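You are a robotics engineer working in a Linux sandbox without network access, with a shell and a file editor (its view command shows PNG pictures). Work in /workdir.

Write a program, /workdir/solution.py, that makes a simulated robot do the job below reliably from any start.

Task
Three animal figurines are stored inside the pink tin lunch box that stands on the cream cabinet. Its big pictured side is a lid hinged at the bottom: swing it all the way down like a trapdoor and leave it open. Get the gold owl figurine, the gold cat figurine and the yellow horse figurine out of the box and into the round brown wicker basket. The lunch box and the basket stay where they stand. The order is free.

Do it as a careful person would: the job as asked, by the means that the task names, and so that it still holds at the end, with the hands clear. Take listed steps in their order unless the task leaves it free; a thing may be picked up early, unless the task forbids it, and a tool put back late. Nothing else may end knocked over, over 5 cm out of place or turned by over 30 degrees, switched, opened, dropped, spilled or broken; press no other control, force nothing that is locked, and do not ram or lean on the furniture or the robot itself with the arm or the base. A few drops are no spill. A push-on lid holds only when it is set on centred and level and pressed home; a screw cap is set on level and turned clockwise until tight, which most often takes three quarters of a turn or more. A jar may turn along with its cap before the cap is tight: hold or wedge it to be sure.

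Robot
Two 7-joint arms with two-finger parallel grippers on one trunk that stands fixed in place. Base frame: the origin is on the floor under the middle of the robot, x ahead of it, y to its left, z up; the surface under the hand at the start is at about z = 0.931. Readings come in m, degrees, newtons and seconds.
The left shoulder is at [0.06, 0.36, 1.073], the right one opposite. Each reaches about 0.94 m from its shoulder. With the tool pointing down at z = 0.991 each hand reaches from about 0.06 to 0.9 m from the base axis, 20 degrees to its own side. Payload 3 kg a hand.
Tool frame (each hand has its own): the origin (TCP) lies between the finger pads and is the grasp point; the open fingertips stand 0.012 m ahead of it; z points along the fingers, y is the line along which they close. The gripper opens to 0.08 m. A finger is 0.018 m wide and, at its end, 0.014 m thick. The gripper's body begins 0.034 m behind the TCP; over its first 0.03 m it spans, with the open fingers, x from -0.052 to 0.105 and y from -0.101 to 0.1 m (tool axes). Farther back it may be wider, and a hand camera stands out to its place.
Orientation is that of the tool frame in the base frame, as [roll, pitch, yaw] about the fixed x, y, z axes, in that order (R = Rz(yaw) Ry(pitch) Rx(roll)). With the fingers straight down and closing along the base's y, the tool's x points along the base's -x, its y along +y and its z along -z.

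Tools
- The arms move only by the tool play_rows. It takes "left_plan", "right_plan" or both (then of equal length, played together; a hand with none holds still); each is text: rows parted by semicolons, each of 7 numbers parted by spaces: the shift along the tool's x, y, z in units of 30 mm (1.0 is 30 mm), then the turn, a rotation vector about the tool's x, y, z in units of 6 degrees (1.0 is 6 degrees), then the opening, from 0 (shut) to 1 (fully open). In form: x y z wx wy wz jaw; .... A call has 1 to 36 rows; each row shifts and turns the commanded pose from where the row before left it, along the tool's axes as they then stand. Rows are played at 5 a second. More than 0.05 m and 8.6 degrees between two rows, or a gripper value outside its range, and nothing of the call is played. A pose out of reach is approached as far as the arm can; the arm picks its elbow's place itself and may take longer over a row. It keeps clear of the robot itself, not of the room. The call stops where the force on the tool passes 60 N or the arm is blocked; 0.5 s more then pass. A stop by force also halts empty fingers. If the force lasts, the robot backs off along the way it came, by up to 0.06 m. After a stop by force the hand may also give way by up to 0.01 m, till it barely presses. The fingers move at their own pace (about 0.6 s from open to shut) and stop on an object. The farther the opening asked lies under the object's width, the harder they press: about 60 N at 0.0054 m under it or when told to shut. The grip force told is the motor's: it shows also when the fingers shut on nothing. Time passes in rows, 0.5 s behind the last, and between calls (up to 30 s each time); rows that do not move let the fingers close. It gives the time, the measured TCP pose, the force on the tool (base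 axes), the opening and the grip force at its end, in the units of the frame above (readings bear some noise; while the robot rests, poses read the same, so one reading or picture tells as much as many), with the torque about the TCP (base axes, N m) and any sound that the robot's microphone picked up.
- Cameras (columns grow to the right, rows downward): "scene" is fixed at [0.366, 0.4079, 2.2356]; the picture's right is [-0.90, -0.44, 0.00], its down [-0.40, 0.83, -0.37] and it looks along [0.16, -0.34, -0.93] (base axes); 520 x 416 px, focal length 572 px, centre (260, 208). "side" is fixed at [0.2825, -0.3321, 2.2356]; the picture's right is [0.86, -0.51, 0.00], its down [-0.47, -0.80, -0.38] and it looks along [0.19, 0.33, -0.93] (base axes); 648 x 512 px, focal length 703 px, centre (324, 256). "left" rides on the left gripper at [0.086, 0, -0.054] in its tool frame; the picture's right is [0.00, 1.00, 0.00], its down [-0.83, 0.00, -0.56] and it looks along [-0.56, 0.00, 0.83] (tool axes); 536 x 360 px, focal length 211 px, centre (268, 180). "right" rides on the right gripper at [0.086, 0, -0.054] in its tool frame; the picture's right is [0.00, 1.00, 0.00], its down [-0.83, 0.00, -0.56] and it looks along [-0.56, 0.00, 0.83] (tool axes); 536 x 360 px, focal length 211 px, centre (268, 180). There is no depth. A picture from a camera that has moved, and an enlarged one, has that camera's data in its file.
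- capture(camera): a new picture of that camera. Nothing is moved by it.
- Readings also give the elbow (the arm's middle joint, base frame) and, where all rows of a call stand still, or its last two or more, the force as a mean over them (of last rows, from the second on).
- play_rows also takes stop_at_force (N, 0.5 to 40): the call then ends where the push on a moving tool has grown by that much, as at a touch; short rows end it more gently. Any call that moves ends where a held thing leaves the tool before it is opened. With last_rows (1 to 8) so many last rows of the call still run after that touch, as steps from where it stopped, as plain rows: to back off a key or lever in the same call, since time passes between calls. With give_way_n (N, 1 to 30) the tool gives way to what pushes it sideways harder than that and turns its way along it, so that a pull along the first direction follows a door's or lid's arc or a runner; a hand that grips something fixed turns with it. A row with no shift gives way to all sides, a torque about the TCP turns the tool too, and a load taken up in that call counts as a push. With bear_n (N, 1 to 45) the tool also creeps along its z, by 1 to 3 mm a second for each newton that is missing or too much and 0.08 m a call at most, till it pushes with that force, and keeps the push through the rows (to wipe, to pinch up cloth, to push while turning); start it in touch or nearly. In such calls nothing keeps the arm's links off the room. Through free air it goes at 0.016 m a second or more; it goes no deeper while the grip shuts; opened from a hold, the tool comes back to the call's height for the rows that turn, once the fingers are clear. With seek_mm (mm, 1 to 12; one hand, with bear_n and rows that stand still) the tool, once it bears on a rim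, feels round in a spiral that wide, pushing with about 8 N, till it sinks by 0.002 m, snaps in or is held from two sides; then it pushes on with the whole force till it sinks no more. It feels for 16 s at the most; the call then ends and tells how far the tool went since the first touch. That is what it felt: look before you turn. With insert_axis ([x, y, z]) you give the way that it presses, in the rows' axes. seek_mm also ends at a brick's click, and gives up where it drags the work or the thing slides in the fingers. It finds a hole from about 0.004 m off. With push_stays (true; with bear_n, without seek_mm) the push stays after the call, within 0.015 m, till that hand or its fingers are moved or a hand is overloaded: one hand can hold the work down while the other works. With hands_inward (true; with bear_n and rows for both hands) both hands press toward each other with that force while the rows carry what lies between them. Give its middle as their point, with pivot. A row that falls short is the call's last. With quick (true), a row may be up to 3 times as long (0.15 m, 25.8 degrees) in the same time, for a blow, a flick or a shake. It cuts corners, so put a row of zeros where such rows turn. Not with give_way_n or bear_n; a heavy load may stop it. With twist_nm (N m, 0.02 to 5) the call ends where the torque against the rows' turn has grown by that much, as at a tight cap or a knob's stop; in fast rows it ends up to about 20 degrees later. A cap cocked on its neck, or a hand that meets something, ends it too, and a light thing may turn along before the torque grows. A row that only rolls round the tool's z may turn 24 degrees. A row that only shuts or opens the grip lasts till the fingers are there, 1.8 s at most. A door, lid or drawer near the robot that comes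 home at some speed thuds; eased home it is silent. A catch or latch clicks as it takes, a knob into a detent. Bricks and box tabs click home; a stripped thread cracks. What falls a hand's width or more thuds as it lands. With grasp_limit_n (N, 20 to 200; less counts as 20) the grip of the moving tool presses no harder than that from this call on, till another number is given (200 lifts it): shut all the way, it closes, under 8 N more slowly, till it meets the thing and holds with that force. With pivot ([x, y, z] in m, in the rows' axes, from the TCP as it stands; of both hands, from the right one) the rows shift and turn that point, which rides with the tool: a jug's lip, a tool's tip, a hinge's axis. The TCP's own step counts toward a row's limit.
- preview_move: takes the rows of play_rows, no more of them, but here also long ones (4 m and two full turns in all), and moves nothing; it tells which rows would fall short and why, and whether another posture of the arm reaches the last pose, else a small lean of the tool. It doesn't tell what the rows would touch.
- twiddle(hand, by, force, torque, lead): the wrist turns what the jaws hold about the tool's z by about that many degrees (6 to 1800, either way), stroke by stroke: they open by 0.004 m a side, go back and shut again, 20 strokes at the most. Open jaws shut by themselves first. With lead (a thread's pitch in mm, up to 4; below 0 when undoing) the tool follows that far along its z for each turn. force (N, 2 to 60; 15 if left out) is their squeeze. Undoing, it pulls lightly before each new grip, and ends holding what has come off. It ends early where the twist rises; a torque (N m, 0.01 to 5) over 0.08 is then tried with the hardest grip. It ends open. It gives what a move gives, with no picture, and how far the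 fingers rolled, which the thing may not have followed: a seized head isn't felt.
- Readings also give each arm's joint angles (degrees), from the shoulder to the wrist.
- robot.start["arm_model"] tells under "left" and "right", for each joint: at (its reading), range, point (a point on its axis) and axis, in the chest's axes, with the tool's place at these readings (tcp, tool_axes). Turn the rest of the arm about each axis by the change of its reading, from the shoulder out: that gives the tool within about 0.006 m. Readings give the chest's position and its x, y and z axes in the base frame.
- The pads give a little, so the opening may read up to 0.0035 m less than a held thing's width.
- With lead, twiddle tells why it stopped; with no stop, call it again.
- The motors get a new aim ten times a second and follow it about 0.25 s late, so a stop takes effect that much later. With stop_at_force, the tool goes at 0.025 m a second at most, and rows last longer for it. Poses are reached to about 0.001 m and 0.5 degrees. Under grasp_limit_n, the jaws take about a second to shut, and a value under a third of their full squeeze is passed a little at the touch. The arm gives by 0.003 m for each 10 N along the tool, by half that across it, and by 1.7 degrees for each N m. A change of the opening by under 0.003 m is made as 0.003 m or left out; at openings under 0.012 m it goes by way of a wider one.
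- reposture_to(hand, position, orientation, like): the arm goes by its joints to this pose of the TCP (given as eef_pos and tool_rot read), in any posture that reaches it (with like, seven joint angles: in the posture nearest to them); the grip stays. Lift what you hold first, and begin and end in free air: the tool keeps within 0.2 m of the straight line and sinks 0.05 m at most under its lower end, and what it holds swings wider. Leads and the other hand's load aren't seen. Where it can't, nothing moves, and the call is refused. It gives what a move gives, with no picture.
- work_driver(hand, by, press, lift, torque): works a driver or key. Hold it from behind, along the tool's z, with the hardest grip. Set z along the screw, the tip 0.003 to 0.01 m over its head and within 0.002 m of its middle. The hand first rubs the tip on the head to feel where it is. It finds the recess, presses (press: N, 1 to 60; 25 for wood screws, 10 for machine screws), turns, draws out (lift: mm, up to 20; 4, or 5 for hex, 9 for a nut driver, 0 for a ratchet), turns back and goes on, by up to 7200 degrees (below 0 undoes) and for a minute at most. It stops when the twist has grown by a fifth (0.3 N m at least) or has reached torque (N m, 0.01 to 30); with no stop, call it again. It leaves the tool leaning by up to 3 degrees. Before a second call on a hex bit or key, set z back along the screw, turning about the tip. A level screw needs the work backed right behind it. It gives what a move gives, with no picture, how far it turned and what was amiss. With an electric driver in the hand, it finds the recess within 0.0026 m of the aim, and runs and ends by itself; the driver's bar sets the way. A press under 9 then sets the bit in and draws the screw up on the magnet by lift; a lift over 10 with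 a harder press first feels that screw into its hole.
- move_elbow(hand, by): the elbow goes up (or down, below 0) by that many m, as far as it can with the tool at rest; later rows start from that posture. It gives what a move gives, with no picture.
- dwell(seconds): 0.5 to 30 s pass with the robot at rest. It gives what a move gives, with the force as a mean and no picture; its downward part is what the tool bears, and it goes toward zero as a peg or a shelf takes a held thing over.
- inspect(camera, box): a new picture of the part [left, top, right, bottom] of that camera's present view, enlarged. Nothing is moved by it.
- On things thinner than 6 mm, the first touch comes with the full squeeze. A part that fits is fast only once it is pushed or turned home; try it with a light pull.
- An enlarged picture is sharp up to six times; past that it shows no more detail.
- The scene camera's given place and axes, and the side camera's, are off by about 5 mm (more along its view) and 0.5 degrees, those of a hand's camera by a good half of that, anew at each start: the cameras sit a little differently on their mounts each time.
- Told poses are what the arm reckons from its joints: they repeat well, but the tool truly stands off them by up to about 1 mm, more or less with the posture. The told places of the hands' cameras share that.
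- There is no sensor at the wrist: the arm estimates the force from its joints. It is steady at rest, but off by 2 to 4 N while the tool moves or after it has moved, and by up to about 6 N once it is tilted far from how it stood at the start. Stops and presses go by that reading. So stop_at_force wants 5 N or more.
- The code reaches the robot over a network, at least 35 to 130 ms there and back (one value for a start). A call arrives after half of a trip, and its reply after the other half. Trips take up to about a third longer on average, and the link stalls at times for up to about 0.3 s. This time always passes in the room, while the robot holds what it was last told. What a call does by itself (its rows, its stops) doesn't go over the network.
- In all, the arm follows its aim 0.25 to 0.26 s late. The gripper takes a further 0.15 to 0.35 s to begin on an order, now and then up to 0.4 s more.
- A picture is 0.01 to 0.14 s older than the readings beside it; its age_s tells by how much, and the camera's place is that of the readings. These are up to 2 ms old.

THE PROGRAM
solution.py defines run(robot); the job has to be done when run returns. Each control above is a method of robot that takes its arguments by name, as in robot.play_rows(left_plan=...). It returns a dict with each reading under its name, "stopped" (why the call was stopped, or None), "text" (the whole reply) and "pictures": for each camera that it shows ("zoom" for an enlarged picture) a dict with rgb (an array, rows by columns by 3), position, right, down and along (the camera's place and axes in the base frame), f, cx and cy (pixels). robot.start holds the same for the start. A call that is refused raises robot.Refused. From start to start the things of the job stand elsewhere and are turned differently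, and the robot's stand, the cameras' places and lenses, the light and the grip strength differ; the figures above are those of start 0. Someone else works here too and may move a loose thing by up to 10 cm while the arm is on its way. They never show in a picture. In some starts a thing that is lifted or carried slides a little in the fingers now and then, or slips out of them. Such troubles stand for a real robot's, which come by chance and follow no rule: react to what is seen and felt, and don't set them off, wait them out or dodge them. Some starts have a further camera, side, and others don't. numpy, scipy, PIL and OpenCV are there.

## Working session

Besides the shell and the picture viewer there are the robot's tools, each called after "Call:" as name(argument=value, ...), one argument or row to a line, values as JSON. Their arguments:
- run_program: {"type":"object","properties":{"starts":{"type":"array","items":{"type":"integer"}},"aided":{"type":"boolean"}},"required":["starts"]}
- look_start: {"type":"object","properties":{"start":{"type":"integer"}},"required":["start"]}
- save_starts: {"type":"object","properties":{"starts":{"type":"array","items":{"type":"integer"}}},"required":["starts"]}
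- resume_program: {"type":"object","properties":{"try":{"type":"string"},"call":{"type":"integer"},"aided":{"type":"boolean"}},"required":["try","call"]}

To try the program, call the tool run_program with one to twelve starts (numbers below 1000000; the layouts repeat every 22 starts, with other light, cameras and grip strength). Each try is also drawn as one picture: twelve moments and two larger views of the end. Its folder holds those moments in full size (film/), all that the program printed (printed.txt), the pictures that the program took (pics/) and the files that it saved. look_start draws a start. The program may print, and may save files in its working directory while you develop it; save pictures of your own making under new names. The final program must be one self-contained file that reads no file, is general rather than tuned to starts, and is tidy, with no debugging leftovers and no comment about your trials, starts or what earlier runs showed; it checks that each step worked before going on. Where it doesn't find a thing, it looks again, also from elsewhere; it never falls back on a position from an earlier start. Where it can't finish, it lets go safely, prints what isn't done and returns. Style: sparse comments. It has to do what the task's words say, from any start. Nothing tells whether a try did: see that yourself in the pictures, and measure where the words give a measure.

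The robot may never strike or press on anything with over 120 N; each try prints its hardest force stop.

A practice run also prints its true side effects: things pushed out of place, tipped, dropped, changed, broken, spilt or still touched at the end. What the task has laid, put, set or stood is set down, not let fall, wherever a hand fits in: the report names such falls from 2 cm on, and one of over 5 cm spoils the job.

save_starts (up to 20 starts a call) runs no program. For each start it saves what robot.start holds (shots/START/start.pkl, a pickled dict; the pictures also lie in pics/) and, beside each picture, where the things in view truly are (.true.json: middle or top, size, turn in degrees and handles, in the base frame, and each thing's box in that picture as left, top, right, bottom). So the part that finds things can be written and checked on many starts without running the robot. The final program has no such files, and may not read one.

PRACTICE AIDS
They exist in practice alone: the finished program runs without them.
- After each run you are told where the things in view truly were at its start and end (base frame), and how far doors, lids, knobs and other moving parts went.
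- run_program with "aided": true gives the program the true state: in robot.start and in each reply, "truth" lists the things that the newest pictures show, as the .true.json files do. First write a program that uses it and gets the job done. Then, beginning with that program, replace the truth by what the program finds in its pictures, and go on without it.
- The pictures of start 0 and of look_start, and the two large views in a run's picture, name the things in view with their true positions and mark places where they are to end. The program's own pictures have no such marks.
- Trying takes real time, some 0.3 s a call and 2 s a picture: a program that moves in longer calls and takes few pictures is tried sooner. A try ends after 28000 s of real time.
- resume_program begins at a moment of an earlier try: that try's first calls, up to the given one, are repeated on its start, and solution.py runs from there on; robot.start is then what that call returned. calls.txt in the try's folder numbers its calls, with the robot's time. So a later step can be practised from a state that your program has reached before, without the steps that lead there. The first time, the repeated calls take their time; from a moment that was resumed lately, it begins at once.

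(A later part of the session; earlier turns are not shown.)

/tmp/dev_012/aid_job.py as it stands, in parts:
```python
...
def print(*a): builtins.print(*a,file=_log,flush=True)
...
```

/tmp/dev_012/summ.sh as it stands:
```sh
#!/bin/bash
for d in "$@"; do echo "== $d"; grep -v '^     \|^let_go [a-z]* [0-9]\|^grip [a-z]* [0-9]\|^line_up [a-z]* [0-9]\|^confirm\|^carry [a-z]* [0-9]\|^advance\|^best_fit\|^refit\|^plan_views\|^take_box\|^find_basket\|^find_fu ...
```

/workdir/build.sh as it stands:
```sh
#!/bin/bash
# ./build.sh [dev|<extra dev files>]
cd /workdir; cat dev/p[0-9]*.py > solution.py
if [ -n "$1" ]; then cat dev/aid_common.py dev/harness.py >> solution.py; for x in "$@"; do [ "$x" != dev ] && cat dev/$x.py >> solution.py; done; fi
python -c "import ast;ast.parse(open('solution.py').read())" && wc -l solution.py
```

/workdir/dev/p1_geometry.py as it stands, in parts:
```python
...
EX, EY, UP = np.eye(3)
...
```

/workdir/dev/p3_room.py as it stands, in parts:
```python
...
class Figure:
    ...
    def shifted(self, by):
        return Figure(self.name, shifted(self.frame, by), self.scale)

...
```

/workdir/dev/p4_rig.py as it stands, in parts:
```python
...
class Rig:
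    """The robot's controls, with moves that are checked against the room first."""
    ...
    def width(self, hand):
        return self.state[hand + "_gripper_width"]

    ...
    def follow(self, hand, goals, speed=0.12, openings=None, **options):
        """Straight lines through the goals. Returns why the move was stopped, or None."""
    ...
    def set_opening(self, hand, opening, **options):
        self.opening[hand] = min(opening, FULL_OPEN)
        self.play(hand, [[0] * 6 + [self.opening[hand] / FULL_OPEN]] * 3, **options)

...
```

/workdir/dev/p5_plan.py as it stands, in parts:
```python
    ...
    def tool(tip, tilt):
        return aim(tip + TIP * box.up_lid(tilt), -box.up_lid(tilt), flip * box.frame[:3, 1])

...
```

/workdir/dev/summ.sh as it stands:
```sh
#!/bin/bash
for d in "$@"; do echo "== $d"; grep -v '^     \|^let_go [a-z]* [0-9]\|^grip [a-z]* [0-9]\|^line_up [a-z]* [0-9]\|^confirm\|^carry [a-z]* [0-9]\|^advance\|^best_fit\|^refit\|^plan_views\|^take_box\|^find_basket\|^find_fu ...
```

Call:
run_program(
  starts=[226,160,244,245,247,248,252,257,258],
)

```text
start 226: the program ran to its end; ended at 535 s after 328 calls; force stops 0; side effects: none; picture: runs/047_start226/film.png
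truly, at the start (base frame, m): lunch box lid middle [0.592, 0.112, 1.015], turned to 7.0 degrees (shut 0.0, open 90.0); owl figurine middle [0.631, 0.175, 0.97], turned -94.0 degrees; wicker basket middle [0.491, -0.219, 0.975], turned 17.0 degrees; horse figurine middle [0.635, 0.109, 0.966], turned -94.0 degrees; cat figurine middle [0.623, 0.045, 0.973], turned -94.0 degrees; compact disc case middle [0.617, 0.541, 1.298], turned -95.0 degrees; compact disc case middle [0.617, 0.541, 1.287], turned -91.0 degrees; compact disc case middle [0.617, 0.541, 1.276], turned -95.0 degrees; paperback book middle [0.591, 0.466, 1.057], turned -4.0 degrees; paperback book middle [0.597, 0.489, 1.057], turned -4.0 degrees; paperback book middle [0.597, 0.512, 1.057], turned -4.0 degrees; paperback book middle [0.593, 0.535, 1.057], turned -4.0 degrees; lunch box middle [0.648, 0.109, 1.028], turned -94.0 degrees; paperback book middle [0.598, 0.56, 1.057], turned -4.0 degrees; paperback book middle [0.597, 0.583, 1.057], turned -4.0 degrees
truly, at the end (base frame, m): lunch box lid middle [0.517, 0.116, 0.932], turned to 88.2 degrees (shut 0.0, open 90.0); owl figurine middle [0.48, -0.255, 0.972], turned -14.0 degrees; wicker basket middle [0.488, -0.219, 0.975], turned 15.0 degrees; horse figurine middle [0.512, -0.22, 0.968], turned -92.0 degrees; cat figurine middle [0.479, -0.186, 0.975], turned -36.0 degrees; paperback book middle [0.591, 0.466, 1.057], turned -4.0 degrees; compact disc case middle [0.617, 0.541, 1.276], turned -95.0 degrees; compact disc case middle [0.617, 0.541, 1.287], turned -91.0 degrees; compact disc case middle [0.617, 0.541, 1.298], turned -95.0 degrees; paperback book middle [0.597, 0.489, 1.057], turned -4.0 degrees; paperback book middle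 [0.597, 0.512, 1.057], turned -4.0 degrees; paperback book middle [0.593, 0.535, 1.057], turned -4.0 degrees; paperback book middle [0.598, 0.56, 1.057], turned -4.0 degrees; paperback book middle [0.597, 0.583, 1.057], turned -4.0 degrees; paperback book middle [0.601, 0.608, 1.057], turned -4.0 degrees; paperback book middle [0.605, 0.631, 1.057], turned -4.0 degrees
truly, parts that move: lunch box lid turns from 0 (shut) to 90 (open) degrees: 7 at the start, 7 to 88.2 on the way, 88.2 at the end
events: ["#86 line_up horse: the horse isn't where it was", '#120 carry horse: stopped in row 6 (left hand): the held thing left the tool; the comman', '#250 carry owl: the owl slid in the fingers'] cpu 164

start 160: the program ran to its end; ended at 340 s after 237 calls; force stops 0; side effects: none; picture: runs/047_start160/film.png
truly, at the start (base frame, m): lunch box lid middle [0.592, 0.112, 1.015], turned to 7.0 degrees (shut 0.0, open 90.0); owl figurine middle [0.631, 0.175, 0.97], turned -94.0 degrees; wicker basket middle [0.491, -0.219, 0.975], turned 17.0 degrees; horse figurine middle [0.635, 0.109, 0.966], turned -94.0 degrees; cat figurine middle [0.623, 0.045, 0.973], turned -94.0 degrees; paperback book middle [0.591, 0.466, 1.057], turned -4.0 degrees; lunch box middle [0.648, 0.109, 1.028], turned -94.0 degrees; paperback book middle [0.597, 0.489, 1.057], turned -4.0 degrees; paperback book middle [0.597, 0.512, 1.057], turned -4.0 degrees; paperback book middle [0.593, 0.535, 1.057], turned -4.0 degrees; paperback book middle [0.598, 0.56, 1.057], turned -4.0 degrees; paperback book middle [0.597, 0.583, 1.057], turned -4.0 degrees; paperback book middle [0.601, 0.608, 1.057], turned -4.0 degrees
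truly, at the end (base frame, m): lunch box lid middle [0.517, 0.117, 0.932], turned to 88.2 degrees (shut 0.0, open 90.0); owl figurine middle [0.486, -0.187, 0.972], turned -54.0 degrees; wicker basket middle [0.491, -0.221, 0.975], turned 18.0 degrees; horse figurine middle [0.516, -0.22, 0.968], turned -94.0 degrees; cat figurine middle [0.479, -0.254, 0.975], turned -47.0 degrees; paperback book middle [0.591, 0.466, 1.057], turned -4.0 degrees; compact disc case middle [0.617, 0.541, 1.309], turned -97.0 degrees; paperback book middle [0.597, 0.489, 1.057], turned -4.0 degrees; paperback book middle [0.597, 0.512, 1.057], turned -4.0 degrees; paperback book middle [0.593, 0.535, 1.057], turned -4.0 degrees; paperback book middle [0.598, 0.56, 1.057], turned -4.0 degrees; paperback book middle [0.597, 0.583, 1.057], turned -4.0 degrees; paperback book middle [0.601, 0.608, 1.057], turned -4.0 degrees; paperback book middle [0.605, 0.631, 1.057], turned -4.0 degrees
truly, parts that move: lunch box lid turns from 0 (shut) to 90 (open) degrees: 7 at the start, 7 to 88.2 on the way, 88.2 at the end
events: [] cpu 63

start 244: the program ran to its end; ended at 344 s after 214 calls; force stops 0; side effects: none; picture: runs/047_start244/film.png
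truly, at the start (base frame, m): lunch box lid middle [0.581, 0.17, 1.016], turned to 7.0 degrees (shut 0.0, open 90.0); owl figurine middle [0.612, 0.237, 0.97], turned -86.0 degrees; wicker basket middle [0.551, -0.086, 0.975], turned -165.0 degrees; horse figurine middle [0.625, 0.173, 0.966], turned -86.0 degrees; cat figurine middle [0.622, 0.107, 0.973], turned -86.0 degrees; paperback book middle [0.527, 0.52, 1.058], turned 4.0 degrees; paperback book middle [0.53, 0.543, 1.058], turned 4.0 degrees; paperback book middle [0.527, 0.566, 1.058], turned 4.0 degrees; paperback book middle [0.52, 0.589, 1.058], turned 4.0 degrees; paperback book middle [0.521, 0.614, 1.058], turned 4.0 degrees; lunch box middle [0.638, 0.174, 1.029], turned -86.0 degrees; paperback book middle [0.518, 0.637, 1.058], turned 4.0 degrees; paperback book middle [0.518, 0.662, 1.058], turned 4.0 degrees; paperback book middle [0.519, 0.686, 1.058], turned 4.0 degrees
truly, at the end (base frame, m): lunch box lid middle [0.506, 0.165, 0.932], turned to 88.2 degrees (shut 0.0, open 90.0); owl figurine middle [0.515, -0.098, 0.972], turned -105.0 degrees; wicker basket middle [0.549, -0.084, 0.975], turned -167.0 degrees; horse figurine middle [0.577, -0.086, 0.968], turned -67.0 degrees; cat figurine middle [0.54, -0.052, 0.975], turned -88.0 degrees; paperback book middle [0.527, 0.52, 1.058], turned 4.0 degrees; paperback book middle [0.53, 0.543, 1.058], turned 4.0 degrees; paperback book middle [0.527, 0.566, 1.058], turned 4.0 degrees; paperback book middle [0.52, 0.589, 1.058], turned 4.0 degrees; paperback book middle [0.521, 0.614, 1.058], turned 4.0 degrees; paperback book middle [0.518, 0.637, 1.058], turned 4.0 degrees; paperback book middle [0.518, 0.662, 1.058], turned 4.0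 degrees; paperback book middle [0.519, 0.686, 1.058], turned 4.0 degrees
truly, parts that move: lunch box lid turns from 0 (shut) to 90 (open) degrees: 7 at the start, 7 to 88.2 on the way, 88.2 at the end
events: [] cpu 71

start 245: the program ran to its end; ended at 374 s after 249 calls; force stops 0; side effects: none; picture: runs/047_start245/film.png
truly, at the start (base frame, m): lunch box lid middle [0.623, 0.225, 1.031], turned to 7.1 degrees (shut 0.0, open 90.0); owl figurine middle [0.658, 0.29, 0.982], turned -90.0 degrees; wicker basket middle [0.823, -0.026, 0.986], turned -151.0 degrees; horse figurine middle [0.659, 0.225, 0.978], turned -90.0 degrees; cat figurine middle [0.659, 0.16, 0.985], turned -90.0 degrees; paperback book middle [0.541, 0.577, 1.071], turned 0.0 degrees; paperback book middle [0.546, 0.6, 1.071], turned 0.0 degrees; paperback book middle [0.544, 0.624, 1.071], turned 0.0 degrees; paperback book middle [0.539, 0.647, 1.071], turned 0.0 degrees; paperback book middle [0.542, 0.672, 1.071], turned 0.0 degrees; paperback book middle [0.54, 0.695, 1.071], turned 0.0 degrees; lunch box middle [0.68, 0.225, 1.045], turned -90.0 degrees; paperback book middle [0.542, 0.72, 1.071], turned 0.0 degrees; paperback book middle [0.544, 0.743, 1.071], turned 0.0 degrees
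truly, at the end (base frame, m): lunch box lid middle [0.547, 0.224, 0.946], turned to 88.2 degrees (shut 0.0, open 90.0); owl figurine middle [0.825, 0.005, 0.984], turned -108.0 degrees; wicker basket middle [0.82, -0.026, 0.986], turned -154.0 degrees; horse figurine middle [0.781, -0.024, 0.98], turned -90.0 degrees; cat figurine middle [0.821, -0.055, 0.987], turned -110.0 degrees; paperback book middle [0.541, 0.577, 1.071], turned 0.0 degrees; paperback book middle [0.546, 0.6, 1.071], turned 0.0 degrees; paperback book middle [0.544, 0.624, 1.071], turned 0.0 degrees; compact disc case middle [0.562, 0.654, 1.299], turned -87.0 degrees; compact disc case middle [0.562, 0.654, 1.309], turned -91.0 degrees; compact disc case middle [0.562, 0.654, 1.319], turned -93.0 degrees; paperback book middle [0.539, 0.647, 1.071], turned 0.0 degrees; paperback book middle [0.542, 0.672, 1.071], turned 0.0 degrees; paperback book middle [0.54, 0.695, 1.071], turned 0.0 degrees; paperback book middle [0.542, 0.72, 1.071], turned 0.0 degrees
truly, parts that move: lunch box lid turns from 0 (shut) to 90 (open) degrees: 7.1 at the start, 7.1 to 88.2 on the way, 88.2 at the end
events: [] cpu 82

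start 247: the program ran to its end; ended at 331 s after 219 calls; force stops 0; side effects: none; picture: runs/047_start247/film.png
truly, at the start (base frame, m): lunch box lid middle [0.537, 0.092, 1.018], turned to 7.0 degrees (shut 0.0, open 90.0); owl figurine middle [0.575, 0.154, 0.975], turned -94.0 degrees; wicker basket middle [0.602, -0.223, 0.978], turned 134.0 degrees; horse figurine middle [0.578, 0.089, 0.971], turned -94.0 degrees; cat figurine middle [0.567, 0.024, 0.978], turned -94.0 degrees; paperback book middle [0.525, 0.447, 1.063], turned -4.0 degrees; paperback book middle [0.532, 0.469, 1.063], turned -4.0 degrees; paperback book middle [0.532, 0.493, 1.063], turned -4.0 degrees; lunch box middle [0.591, 0.088, 1.03], turned -94.0 degrees; paperback book middle [0.528, 0.516, 1.063], turned -4.0 degrees; paperback book middle [0.533, 0.541, 1.063], turned -4.0 degrees; paperback book middle [0.533, 0.564, 1.063], turned -4.0 degrees; paperback book middle [0.538, 0.589, 1.063], turned -4.0 degrees; paperback book middle [0.541, 0.612, 1.063], turned -4.0 degrees
truly, at the end (base frame, m): lunch box lid middle [0.465, 0.097, 0.937], turned to 88.2 degrees (shut 0.0, open 90.0); owl figurine middle [0.571, -0.236, 0.977], turned -115.0 degrees; wicker basket middle [0.602, -0.224, 0.978], turned 134.0 degrees; horse figurine middle [0.614, -0.195, 0.973], turned -96.0 degrees; cat figurine middle [0.617, -0.248, 0.98], turned -94.0 degrees; compact disc case middle [0.553, 0.522, 1.281], turned -96.0 degrees; compact disc case middle [0.553, 0.522, 1.291], turned -92.0 degrees; paperback book middle [0.525, 0.447, 1.063], turned -4.0 degrees; compact disc case middle [0.553, 0.522, 1.302], turned -96.0 degrees; compact disc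 case middle [0.553, 0.522, 1.313], turned -97.0 degrees; paperback book middle [0.532, 0.469, 1.063], turned -4.0 degrees; paperback book middle [0.532, 0.493, 1.063], turned -4.0 degrees; paperback book middle [0.528, 0.516, 1.063], turned -4.0 degrees; paperback book middle [0.533, 0.541, 1.063], turned -4.0 degrees; paperback book middle [0.533, 0.564, 1.063], turned -4.0 degrees; paperback book middle [0.538, 0.589, 1.063], turned -4.0 degrees
truly, parts that move: lunch box lid turns from 0 (shut) to 90 (open) degrees: 7 at the start, 7 to 88.2 on the way, 88.2 at the end
events: ['refused'] cpu 72

start 248: the program ran to its end; ended at 362 s after 232 calls; force stops 0; side effects: none; picture: runs/047_start248/film.png
truly, at the start (base frame, m): lunch box lid middle [0.592, 0.112, 1.015], turned to 7.0 degrees (shut 0.0, open 90.0); owl figurine middle [0.631, 0.175, 0.97], turned -94.0 degrees; wicker basket middle [0.491, -0.219, 0.975], turned 17.0 degrees; horse figurine middle [0.635, 0.109, 0.966], turned -94.0 degrees; cat figurine middle [0.623, 0.045, 0.973], turned -94.0 degrees; lunch box middle [0.648, 0.108, 1.028], turned -94.0 degrees; paperback book middle [0.597, 0.583, 1.057], turned -4.0 degrees; paperback book middle [0.601, 0.608, 1.057], turned -4.0 degrees
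truly, at the end (base frame, m): lunch box lid middle [0.517, 0.116, 0.932], turned to 88.2 degrees (shut 0.0, open 90.0); owl figurine middle [0.504, -0.246, 0.972], turned -94.0 degrees; wicker basket middle [0.491, -0.219, 0.975], turned 17.0 degrees; horse figurine middle [0.5, -0.191, 0.968], turned -113.0 degrees; cat figurine middle [0.461, -0.223, 0.975], turned -54.0 degrees; paperback book middle [0.597, 0.583, 1.057], turned -4.0 degrees; paperback book middle [0.601, 0.608, 1.057], turned -4.0 degrees; paperback book middle [0.605, 0.631, 1.057], turned -4.0 degrees
truly, parts that move: lunch box lid turns from 0 (shut) to 90 (open) degrees: 7 at the start, 7 to 88.2 on the way, 88.2 at the end
events: [] cpu 70

start 252: the program ran to its end; ended at 423 s after 284 calls; force stops 0; side effects: none; picture: runs/047_start252/film.png
truly, at the start (base frame, m): lunch box lid middle [0.575, 0.214, 1.02], turned to 7.0 degrees (shut 0.0, open 90.0); owl figurine middle [0.605, 0.28, 0.977], turned -88.0 degrees; wicker basket middle [0.846, -0.091, 0.983], turned -147.0 degrees; horse figurine middle [0.615, 0.216, 0.974], turned -88.0 degrees; cat figurine middle [0.612, 0.151, 0.981], turned -88.0 degrees; compact disc case middle [0.541, 0.643, 1.284], turned -89.0 degrees; paperback book middle [0.522, 0.565, 1.064], turned 2.0 degrees; paperback book middle [0.526, 0.589, 1.064], turned 2.0 degrees; paperback book middle [0.524, 0.612, 1.064], turned 2.0 degrees; lunch box middle [0.628, 0.216, 1.032], turned -88.0 degrees; paperback book middle [0.517, 0.635, 1.064], turned 2.0 degrees; paperback book middle [0.519, 0.66, 1.064], turned 2.0 degrees
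truly, at the end (base frame, m): lunch box lid middle [0.508, 0.206, 0.94], turned to 88.2 degrees (shut 0.0, open 90.0); owl figurine middle [0.85, -0.126, 0.98], turned -130.0 degrees; wicker basket middle [0.843, -0.094, 0.983], turned -148.0 degrees; horse figurine middle [0.805, -0.092, 0.976], turned -91.0 degrees; cat figurine middle [0.853, -0.058, 0.983], turned -100.0 degrees; paperback book middle [0.522, 0.565, 1.064], turned 2.0 degrees; paperback book middle [0.526, 0.589, 1.064], turned 2.0 degrees; compact disc case middle [0.541, 0.643, 1.284], turned -89.0 degrees; paperback book middle [0.524, 0.612, 1.064], turned 2.0 degrees; paperback book middle [0.517, 0.635, 1.064], turned 2.0 degrees; paperback book middle [0.519, 0.66, 1.064], turned 2.0 degrees; paperback book middle [0.516, 0.683, 1.064], turned 2.0 degrees; paperback book middle [0.518, 0.708, 1.064], turned 2.0 degrees; paperback book middle [0.519, 0.731, 1.064], turned 2.0 degrees
truly, parts that move: lunch box lid turns from 0 (shut) to 90 (open) degrees: 7 at the start, 7 to 88.3 on the way, 88.2 at the end
events: ['#102 plan_transfer : the cat is hard to get at'] cpu 109

start 257: the program ran to its end; ended at 345 s after 216 calls; force stops 0; side effects: none; picture: runs/047_start257/film.png
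truly, at the start (base frame, m): lunch box lid middle [0.617, 0.129, 1.016], turned to 7.0 degrees (shut 0.0, open 90.0); owl figurine middle [0.651, 0.194, 0.97], turned -90.0 degrees; wicker basket middle [0.547, -0.125, 0.975], turned 159.0 degrees; horse figurine middle [0.66, 0.129, 0.966], turned -90.0 degrees; cat figurine middle [0.652, 0.064, 0.973], turned -90.0 degrees; compact disc case middle [0.605, 0.559, 1.296], turned -91.0 degrees; compact disc case middle [0.605, 0.559, 1.285], turned -87.0 degrees; compact disc case middle [0.605, 0.559, 1.275], turned -91.0 degrees; paperback book middle [0.584, 0.482, 1.053], turned 0.0 degrees; paperback book middle [0.588, 0.505, 1.053], turned 0.0 degrees; paperback book middle [0.587, 0.528, 1.053], turned 0.0 degrees; paperback book middle [0.581, 0.552, 1.053], turned 0.0 degrees; lunch box middle [0.673, 0.129, 1.029], turned -90.0 degrees; paperback book middle [0.584, 0.577, 1.053], turned 0.0 degrees
truly, at the end (base frame, m): lunch box lid middle [0.541, 0.129, 0.932], turned to 88.2 degrees (shut 0.0, open 90.0); owl figurine middle [0.542, -0.154, 0.972], turned -89.0 degrees; wicker basket middle [0.546, -0.12, 0.975], turned 157.0 degrees; horse figurine middle [0.572, -0.12, 0.968], turned -93.0 degrees; cat figurine middle [0.526, -0.089, 0.975], turned -130.0 degrees; compact disc case middle [0.605, 0.559, 1.275], turned -91.0 degrees; compact disc case middle [0.605, 0.559, 1.285], turned -87.0 degrees; paperback book middle [0.584, 0.482, 1.053], turned 0.0 degrees; compact disc case middle [0.605, 0.559, 1.296], turned -91.0 degrees; paperback book middle [0.588, 0.505, 1.053], turned 0.0 degrees; paperback book middle [0.587, 0.528, 1.053], turned 0.0 degrees; paperback book middle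 [0.581, 0.552, 1.053], turned 0.0 degrees; paperback book middle [0.584, 0.577, 1.053], turned 0.0 degrees; paperback book middle [0.582, 0.6, 1.053], turned 0.0 degrees; paperback book middle [0.585, 0.625, 1.053], turned 0.0 degrees; paperback book middle [0.586, 0.648, 1.053], turned 0.0 degrees
truly, parts that move: lunch box lid turns from 0 (shut) to 90 (open) degrees: 7 at the start, 7 to 88.2 on the way, 88.2 at the end
events: [] cpu 59

start 258: the program ran to its end; ended at 365 s after 235 calls; force stops 0; side effects: none; picture: runs/047_start258/film.png
truly, at the start (base frame, m): lunch box lid middle [0.652, 0.126, 1.015], turned to 7.0 degrees (shut 0.0, open 90.0); owl figurine middle [0.687, 0.19, 0.971], turned -90.0 degrees; wicker basket middle [0.653, -0.167, 0.974], turned 17.0 degrees; horse figurine middle [0.695, 0.125, 0.967], turned -90.0 degrees; cat figurine middle [0.687, 0.06, 0.974], turned -90.0 degrees; paperback book middle [0.564, 0.479, 1.055], turned 0.0 degrees; paperback book middle [0.569, 0.502, 1.055], turned 0.0 degrees; paperback book middle [0.568, 0.525, 1.055], turned 0.0 degrees; paperback book middle [0.562, 0.549, 1.055], turned 0.0 degrees; lunch box middle [0.707, 0.125, 1.028], turned -90.0 degrees; paperback book middle [0.565, 0.574, 1.055], turned 0.0 degrees; paperback book middle [0.564, 0.597, 1.055], turned 0.0 degrees; paperback book middle [0.566, 0.622, 1.055], turned 0.0 degrees; paperback book middle [0.568, 0.645, 1.055], turned 0.0 degrees
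truly, at the end (base frame, m): lunch box lid middle [0.579, 0.125, 0.933], turned to 88.2 degrees (shut 0.0, open 90.0); owl figurine middle [0.646, -0.135, 0.972], turned -28.0 degrees; wicker basket middle [0.653, -0.168, 0.974], turned 18.0 degrees; horse figurine middle [0.674, -0.167, 0.969], turned -94.0 degrees; cat figurine middle [0.644, -0.196, 0.976], turned -92.0 degrees; paperback book middle [0.564, 0.479, 1.055], turned 0.0 degrees; paperback book middle [0.569, 0.502, 1.055], turned 0.0 degrees; paperback book middle [0.568, 0.525, 1.055], turned 0.0 degrees; paperback book middle [0.562, 0.549, 1.055], turned 0.0 degrees; paperback book middle [0.565, 0.574, 1.055], turned 0.0 degrees; paperback book middle [0.564, 0.597, 1.055], turned 0.0 degrees; paperback book middle [0.566, 0.622, 1.055], turned 0.0 degrees; paperback book middle [0.568, 0.645, 1.055], turned 0.0 degrees
truly, parts that move: lunch box lid turns from 0 (shut) to 90 (open) degrees: 7 at the start, 7 to 88.2 on the way, 88.2 at the end
events: ['#60 carry horse: the horse slid in the fingers'] cpu 84
```

```bash
cd /workdir && grep -B9 -A6 'carry owl TROUBLE' runs/047_start226/log.txt | cut -c1-200; dev/summ.sh runs/047_start226 | grep -A8 'carry owl TROUBLE'; echo; grep -B8 -A4 'carry horse TROUBLE' runs/047_start258/log.txt | cut -c1-200; echo; grep 'check_basket\|plan_transfer\|TROUBLE' runs/047_start252/log.txt | cut -c1-160
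```

```text
     #242 play r 388.4 [0.5513, 0.1594, 1.0132] F [0.0, -1.8, 0.4] w 0.042 q [  47   23    7  112 -123   52  -39]  gap 0.070 
     #243 play r 389.8 [0.5909, 0.1653, 0.9982] F [0.0, -2.2, 1.2] w 0.042 q [  46   29    6  105 -126   49  -38]  gap 0.046 
     #244 play r 392.3 [0.6302, 0.1744, 0.9922] F [1.1, -1.4, 1.2] w 0.042 q [  44   35    5   97 -126   46  -40]  gap 0.041 
     #245 play r 393.9 [0.6303, 0.1742, 0.9921] F [1.3, -1.2, 0.8] w 0.0333 q [  44   35    5   97 -126   46  -40]  gap 0.041 
grip owl 0.0s 
     #246 play r 394.8 [0.6296, 0.1745, 0.9946] F [1.7, -0.8, -1.4] w 0.0333 q [  45   35    4   98 -130   51  -37]  gap 0.029 
     #247 play r 395.8 [0.6284, 0.1765, 1.0182] F [1.3, -1.0, -0.6] w 0.0333 q [  45   33    4   98 -128   50  -41]  gap 0.054 
     #248 play r 397.7 [0.5647, 0.1813, 1.0197] F [1.0, -1.8, 5.0] w 0.0287 q [  48   26    7  106 -122   50  -41]  gap 0.072 
     #250 play r 400.1 [0.5645, 0.1813, 1.0203] F [1.0, -2.5, 2.7] w 0.0284 q [  48   26    7  107 -122   51  -41]  gap 0.071 stopped in row 1 (right hand): the force on the tool changed by as much as
carry owl TROUBLE the owl slid in the fingers
     #251 play r 401.7 [0.5644, 0.1814, 1.0194] F [0.3, -2.0, 1.6] w 0.0403 q [  48   26    7  106 -122   50  -42]  gap 0.072 
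     #252 play r 403.8 [0.5123, 0.1697, 1.0687] F [1.0, -0.9, 0.5] w 0.0403 q [  49   16    9  115 -116   52  -45]  gap 0.079 
     #253 play r 405.4 [0.5124, 0.1697, 1.0688] F [0.7, -0.8, 0.7] w 0.08 q [  49   16    9  115 -116   52  -45]  gap 0.079 
let_go owl 0.0s 
advance owl TROUBLE the owl slid in the fingers
plan_views  0.2s right
carry owl TROUBLE the owl slid in the fingers
find_figure  4.0s 0.72 cat at [ 0.481 -0.183  0.965] up 1.00
find_figure  11.1s 0.53 horse at [ 0.521 -0.217  0.966] up 1.00
find_figure  7.4s 0.29 owl at [ 0.496 -0.161  0.947] up -0.07
examine (array([ 0.49 , -0.217,  0.924]), 0.09) 24.2s 0
find_figure  8.2s 0.67 owl at [0.572 0.182 0.968] up 1.00
examine (array([0.566, 0.182, 0.992]), 0.19) 8.8s 1
find_figure  5.4s 0.64 owl at [0.572 0.182 0.968] up 1.00
examine (array([0.572, 0.182, 0.968]), 0.08) 7.0s 0

     #53 play l 91.9 [0.6418, 0.1245, 1.0012] F [-3.1, -4.3, -4.8] w 0.0313 q [   7   11   20  130 -139   44  -29]  gap 0.062 
     #54 play l 94.1 [0.6811, 0.125, 0.9915] F [-4.6, -3.0, -3.2] w 0.0313 q [   6   17   19  123 -140   42  -30]  gap 0.054 
     #55 play l 95.7 [0.6811, 0.125, 0.9916] F [-4.4, -3.1, -3.2] w 0.0113 q [   6   17   19  123 -140   42  -30]  gap 0.054 
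grip horse 0.0s 
     #56 play l 96.5 [0.6799, 0.125, 0.9943] F [-2.5, -3.2, -6.2] w 0.0113 q [   6   16   19  123 -140   42  -30]  gap 0.057 
     #57 play l 97.5 [0.6806, 0.1243, 1.0181] F [-2.1, -4.8, -7.0] w 0.0113 q [   6   14   19  123 -139   40  -32]  gap 0.070 
     #58 play l 99.8 [0.5949, 0.124, 1.0173] F [-1.0, -3.0, -5.6] w 0.0046 q [   8    2   21  138 -134   43  -29]  gap 0.078 
     #60 play l 102.0 [0.5957, 0.124, 1.0162] F [-2.0, -4.1, -4.6] w 0.0046 q [   8    3   21  138 -135   43  -29]  gap 0.078 stopped in row 1 (left hand): the force on the tool changed by as much as 
carry horse TROUBLE the horse slid in the fingers
     #61 play l 103.4 [0.5951, 0.1232, 1.016] F [-1.9, -3.8, -4.5] w 0.0165 q [   8    3   21  138 -134   44  -29]  gap 0.078 
     #62 play l 105.4 [0.5428, 0.1222, 1.0708] F [-3.4, -4.4, -5.9] w 0.0165 q [  10  -12   22  144 -126   37  -34]  gap 0.078 
     #63 play l 107.2 [0.5423, 0.1227, 1.0703] F [-2.7, -3.9, -4.6] w 0.0798 q [  10  -12   22  145 -126   37  -34]  gap 0.078 
let_go horse 0.0s 

check_basket  0.6s box [0.5844 0.2136 0.9364] 6.8 basket [ 0.8485 -0.0924  0.9314]
check_basket  0.9s box [0.5871 0.2146 0.9364] 87.7 basket [ 0.8486 -0.0923  0.9314]
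plan_transfer  1.0s hand left lean 75 w 0.0106 open 0.0306 fall 0.000 cost -0.1 LID goal [0.5   0.145 1.002]
check_basket  1.7s box [0.5856 0.2141 0.9364] 87.7 basket [ 0.8486 -0.0922  0.9314]
check_basket  1.2s box [0.5862 0.2145 0.9361] 87.8 basket [ 0.8486 -0.0927  0.9314]
plan_transfer  1.2s hand right lean 10 w 0.0106 open 0.0306 fall 0.003 cost 2.7 BASKET goal [ 0.795 -0.094  1.005]
check_basket  1.6s box [0.5878 0.2154 0.9362] 87.5 basket [ 0.8487 -0.0923  0.9314]
check_basket  0.1s box [0.5878 0.2154 0.9362] 87.5 basket [ 0.847  -0.0901  0.9314]
check_basket  0.1s box [0.586  0.2146 0.9362] 87.5 basket [ 0.8463 -0.0888  0.9314]
plan_transfer  TROUBLE the cat is hard to get at
advance cat TROUBLE the cat is hard to get at
plan_transfer  1.9s hand left lean 80 w 0.0332 open 0.0372 fall 0.000 cost 4.0 LID goal [0.517 0.146 1.004]
check_basket  1.6s box [0.587  0.2128 0.9366] 87.4 basket [ 0.8465 -0.0914  0.9314]
check_basket  1.4s box [0.5873 0.2145 0.9364] 88.1 basket [ 0.8466 -0.0916  0.9314]
plan_transfer  2.6s hand right lean 30 w 0.0332 open 0.0532 fall 0.009 cost 4.3 BASKET goal [ 0.849 -0.124  1.012]
check_basket  1.6s box [0.5868 0.2163 0.9366] 87.5 basket [ 0.8468 -0.0913  0.9314]
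check_basket  2.2s box [0.5868 0.2163 0.9366] 87.5 basket [ 0.8469 -0.0913  0.9314]
check_basket  0.1s box [0.5856 0.2141 0.9363] 88.0 basket [ 0.847  -0.093   0.9314]
plan_transfer  17.6s hand left lean 53 w 0.0321 open 0.0401 fall 0.000 cost 25.3 LID goal [0.604 0.16  0.993]
check_basket  1.6s box [0.586  0.2138 0.9363] 88.0 basket [ 0.8455 -0.0967  0.9314]
check_basket  1.3s box [0.5895 0.2103 0.9362] 88.0 basket [ 0.8455 -0.0967  0.9314]
check_basket  1.7s box [0.5899 0.2105 0.9362] 88.0 basket [ 0.8457 -0.0965  0.9314]
plan_transfer  0.9s hand right lean 85 w 0.0290 open 0.0370 fall 0.000 cost 3.9 LID goal [0.524 0.142 1.005]
check_basket  1.7s box [0.5916 0.2118 0.9365] 88.1 basket [ 0.8452 -0.0969  0.9314]
check_basket  1.3s box [0.5916 0.2117 0.9365] 88.1 basket [ 0.8451 -0.0969  0.9314]
plan_transfer  2.8s hand right lean 30 w 0.0290 open 0.0490 fall 0.012 cost 4.3 BASKET goal [ 0.848 -0.062  1.013]
check_basket  1.6s box [0.5926 0.2129 0.9368] 87.3 basket [ 0.8456 -0.0967  0.9314]
check_basket  1.7s box [0.5926 0.2129 0.9368] 87.3 basket [ 0.8456 -0.0968  0.9314]
check_basket  0.1s box [0.5898 0.2103 0.9364] 88.0 basket [ 0.8455 -0.0928  0.9314]
check_basket  0.8s box [0.59   0.2104 0.9364] 88.0 basket [ 0.8439 -0.094   0.9314]
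```

```bash
cd /workdir && cat > dev/x_slid.py <<'EOF'

def run(robot,_old=run):
    rig=Rig(robot); rig.opening['right']=0; here=rig.tool('right')
    print(rig.follow('right',[shifted(here,(1.0039-0.008-here[2,3])*UP)],stop_at_force=6), rig.tool('right')[:3,3])
    rig.set_opening('right',rig.width('right')+0.012)
    rig.follow('right',[shifted(rig.tool('right'),0.1*UP),shifted(rig.tool('right'),(-0.05,-0.05,0.3))],speed=0.08)
    rig.set_opening('right',0.08)
    for c in ('scene','side','left','right'):
        r=robot.capture(camera=c); pics=dict(robot.start.get('pictures') or {}); pics.update(r['pictures']); robot.start.update(r); robot.start['pictures']=pics
    pics=robot.start['pictures']; robot.start.update({k:v for k,v in rig.state.items() if k!='pictures'})
    _old(robot)
EOF
./build.sh x_slid; sed -n 1,60p dev/p7_watch.py
```

```text
2259 solution.py
# ---------------------------------------------------------------- keeping track of the room

LID_ANGLES = (5, 8, 12, 16, 20, 88)
SURE, LIKELY = 0.45, 0.3


class Watch:
    """Finds the things of the job and keeps the room up to date."""

    def __init__(self, rig):
        self.rig = rig
        self.room = Room(ROUGH_TOP)
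        self.lenses = rig.robot.start["pictures"]
        self.mount = np.linalg.inv(rig.tool("left")) @ camera_frame(self.lenses["left"])
        self.offsets = np.zeros((len(CAMERAS), 6))
        self.doubt = spread([0.004, 0.004, 0.008, 0.6, 0.6, 0.4] * 2, [0.0025, 0.0025, 0.008, 0.2, 0.2, 0.2] * 2)
        self.uncalibrated = set(HANDS)
        self.trusted = {camera: True for camera in self.lenses if camera not in HANDS}
        self.whites = {}
        self.missing = {}

    def look(self, camera, target=None, radius=None):
        """A new view; with a target, a hand camera's view of it, enlarged."""
        lens = self.lenses[camera]
        low, high = np.zeros(2), np.array(lens["rgb"].shape[1::-1])
        if target is not None:
            local = to_local(self.rig.tool(camera) @ self.mount, target)
            scale = lens["f"] / max(local[2], 0.02)
            middle = (lens["cx"], lens["cy"]) + scale * local[:2]
            low, high = np.clip(middle - scale * radius, 0, high - 60), np.clip(middle + scale * radius, 60, high)
        picture = self.rig.call("inspect", camera=camera, box=[int(side) for side in (*low, *high)])["pictures"]["zoom"]
        if target is None and camera in self.uncalibrated and self.rig.opening[camera] == FULL_OPEN:
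            self.calibrate(camera, picture)
        view = View(camera, picture, self.rig.balls_before(camera))
        view.frame = view.corrected(self.offsets[view.index])
        if self.whites.get(view.index) is None:
            top = lattice(pose(ROUGH_TOP * UP), np.arange(0.4, 0.85, 0.015), np.arange(-0.4, 0.3, 0.015))
            self.whites[view.index] = view.commonest_tone(top)
        if self.whites[view.index] is None:
            view.free[:] = 0
        else:
            view.tones -= self.whites[view.index]
        return view

    def with_cameras(self, thing, *sigmas):
        return Fit(thing, block_diag(spread(*sigmas), self.doubt), self.offsets)

    def calibrate(self, hand, picture):
        """Finds how the hand's camera sits on its mount, from where it sees the fingers."""
        fingers = self.with_cameras(Fingers(self.rig.tool(hand), self.rig.width(hand)), 0.0002)
        view = View(hand, picture, np.zeros((0, 4)))
        fit = best_fit(fingers, [view], Room(0), (0.005, 0.003, 0.002, 0.0015), 200, 0.94)
        if fit.share > 0.85:
            self.offsets, self.doubt = fit.offsets, fit.covariance[1:, 1:]
            self.uncalibrated.remove(hand)

    def align(self, view):
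        """Finds how a fixed camera sits on its mount, and whether its sight is clear, from how it sees the box."""
        prior = self.with_cameras(self.room.box, 0.001, 0.001, 0.001, 0.2, 0.003, 0.5)
        fit = best_fit(prior, [view], self.room, MEDIUM, 40, 0.9)
```

Call:
resume_program(
  try="046_start226",
  call=223,
)

```text
start 226: the program ran to its end; ended at 925 s after 327 calls; force stops 0; side effects: none; picture: runs/048_start226/film.png
truly, at the start (base frame, m): lunch box lid middle [0.592, 0.112, 1.015], turned to 7.0 degrees (shut 0.0, open 90.0); owl figurine middle [0.631, 0.175, 0.97], turned -94.0 degrees; wicker basket middle [0.491, -0.219, 0.975], turned 17.0 degrees; horse figurine middle [0.635, 0.109, 0.966], turned -94.0 degrees; cat figurine middle [0.623, 0.045, 0.973], turned -94.0 degrees; compact disc case middle [0.617, 0.541, 1.298], turned -95.0 degrees; compact disc case middle [0.617, 0.541, 1.287], turned -91.0 degrees; compact disc case middle [0.617, 0.541, 1.276], turned -95.0 degrees; paperback book middle [0.591, 0.466, 1.057], turned -4.0 degrees; paperback book middle [0.597, 0.489, 1.057], turned -4.0 degrees; paperback book middle [0.597, 0.512, 1.057], turned -4.0 degrees; paperback book middle [0.593, 0.535, 1.057], turned -4.0 degrees; lunch box middle [0.648, 0.109, 1.028], turned -94.0 degrees; paperback book middle [0.598, 0.56, 1.057], turned -4.0 degrees; paperback book middle [0.597, 0.583, 1.057], turned -4.0 degrees
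truly, at the end (base frame, m): lunch box lid middle [0.518, 0.113, 0.932], turned to 88.2 degrees (shut 0.0, open 90.0); owl figurine middle [0.483, -0.249, 0.972], turned -132.0 degrees; wicker basket middle [0.491, -0.219, 0.975], turned 17.0 degrees; horse figurine middle [0.521, -0.23, 0.968], turned -89.0 degrees; cat figurine middle [0.48, -0.211, 0.951], turned 118.0 degrees; paperback book middle [0.591, 0.466, 1.057], turned -4.0 degrees; paperback book middle [0.597, 0.489, 1.057], turned -4.0 degrees; paperback book middle [0.597, 0.512, 1.057], turned -4.0 degrees; paperback book middle [0.593, 0.535, 1.057], turned -4.0 degrees; paperback book middle [0.598, 0.56, 1.057], turned -4.0 degrees; paperback book middle [0.597, 0.583, 1.057], turned -4.0 degrees; paperback book middle [0.601, 0.608, 1.057], turned -4.0 degrees; paperback book middle [0.605, 0.631, 1.057], turned -4.0 degrees
truly, parts that move: lunch box lid turns from 0 (shut) to 90 (open) degrees: 7 at the start, 7 to 88.2 on the way, 88.2 at the end
stopped in row 1 (right hand): the force on the tool changed by as much as was asked; the commanded pose now lies on the row's line, as far along as the tool got [ 0.5499 -0.0754  1.023 ]
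events: ["#5 take_box : the lunch box wasn't found", '#78 carry cat: stopped in row 6 (right hand): the held thing left the tool; the comma', "#136 line_up cat: the cat isn't where it was", '#176 carry cat: the cat slid in the fingers'] cpu 242
```

```bash
cd /workdir && ./build.sh && cp solution.py bak/solution_049.py && awk 'length>120' solution.py | wc -l; grep -n '#' solution.py | cut -c1-170; echo; grep -n 'print(\|open(\|truth\|pickle\|import ' solution.py; python - <<'EOF'
import ast,re
s=open('/workdir/solution.py').read(); t=ast.parse(s)
names=[n.name for n in ast.walk(t) if isinstance(n,(ast.FunctionDef,ast.ClassDef))]+[x.id for n in t.body if isinstance(n,ast.Assign) for tg in n.targets for x in ast.walk(tg) if isinstance(x,ast.Name)]+[a.asname or a.name for n in t.body if isinstance(n,(ast.Import,ast.ImportFrom)) for a in n.names]
print('unused:',[n for n in set(names) if len(re.findall(r'\b'+n+r'\b',s))<2])
EOF
```

```text
2157 solution.py
0
37:# ---------------------------------------------------------------- geometry
159:# ---------------------------------------------------------------- the robot's shape and kinematics
295:# ---------------------------------------------------------------- the things of the job
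301:    leeway: float = 0.0  # how far the closing direction may differ from the bearing
313:    plump: bool = False  # the fingers find no hollows in it
534:    top: np.ndarray = None  # a frame on the cabinet's top
535:    edges: tuple = None  # its front, back and right edge in that frame
609:# ---------------------------------------------------------------- moving the arms
818:# ---------------------------------------------------------------- planning the lid and the transfers
822:EASY, RISKY, POOR = 7, 13, 18  # costs of a transfer
841:    # Half way down the hand stands still and the opening fingers lower the lid; this keeps the palm off the top.
875:    lead: tuple = ()  # a first stretch, away from the cabinet's edge
879:    basket: Basket = None  # where the basket stood when a goal in it was chosen
1161:    # A foot that touches the lid's edge would take the box along, so it is swung inward before the lift.
1276:# ---------------------------------------------------------------- pictures
1386:    share: float = 0.0  # of the visible outline that met an edge
1674:        # The owl mirrors what is round it and has no colour to go by.
1692:# ---------------------------------------------------------------- keeping track of the room
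1920:            # Unless it shows beside the basket, it lies hidden under the others.
1929:        # A doubtful find is tested by gripping it, which one in the basket never is.
1936:# ---------------------------------------------------------------- the job
1938:TURN = 3  # setbacks after which another figurine gets its turn

2:from contextlib import suppress
3:from dataclasses import dataclass, field, replace
4:from itertools import product
5:from operator import attrgetter, itemgetter
7:import cv2
8:import numpy as np
9:from scipy import ndimage
10:from scipy.linalg import block_diag
11:from scipy.sparse.csgraph import dijkstra
12:from scipy.spatial import ConvexHull
13:from scipy.spatial.transform import Rotation
1961:    def lid_is_open(self):
2113:        return ["lid"] * (not self.lid_is_open()) + [name for name in SHAPES if not self.in_basket(name)]
2129:                elif self.lid_is_open():
2145:                print(f"The {hand} arm isn't drawn back: {why}.")
2148:            print(f"Not done: {lack} ({self.troubles.get(name, 'not got to')}).")
2156:        print(f"Giving up: {why}.")
unused: ['__post_init__', 'run']
```

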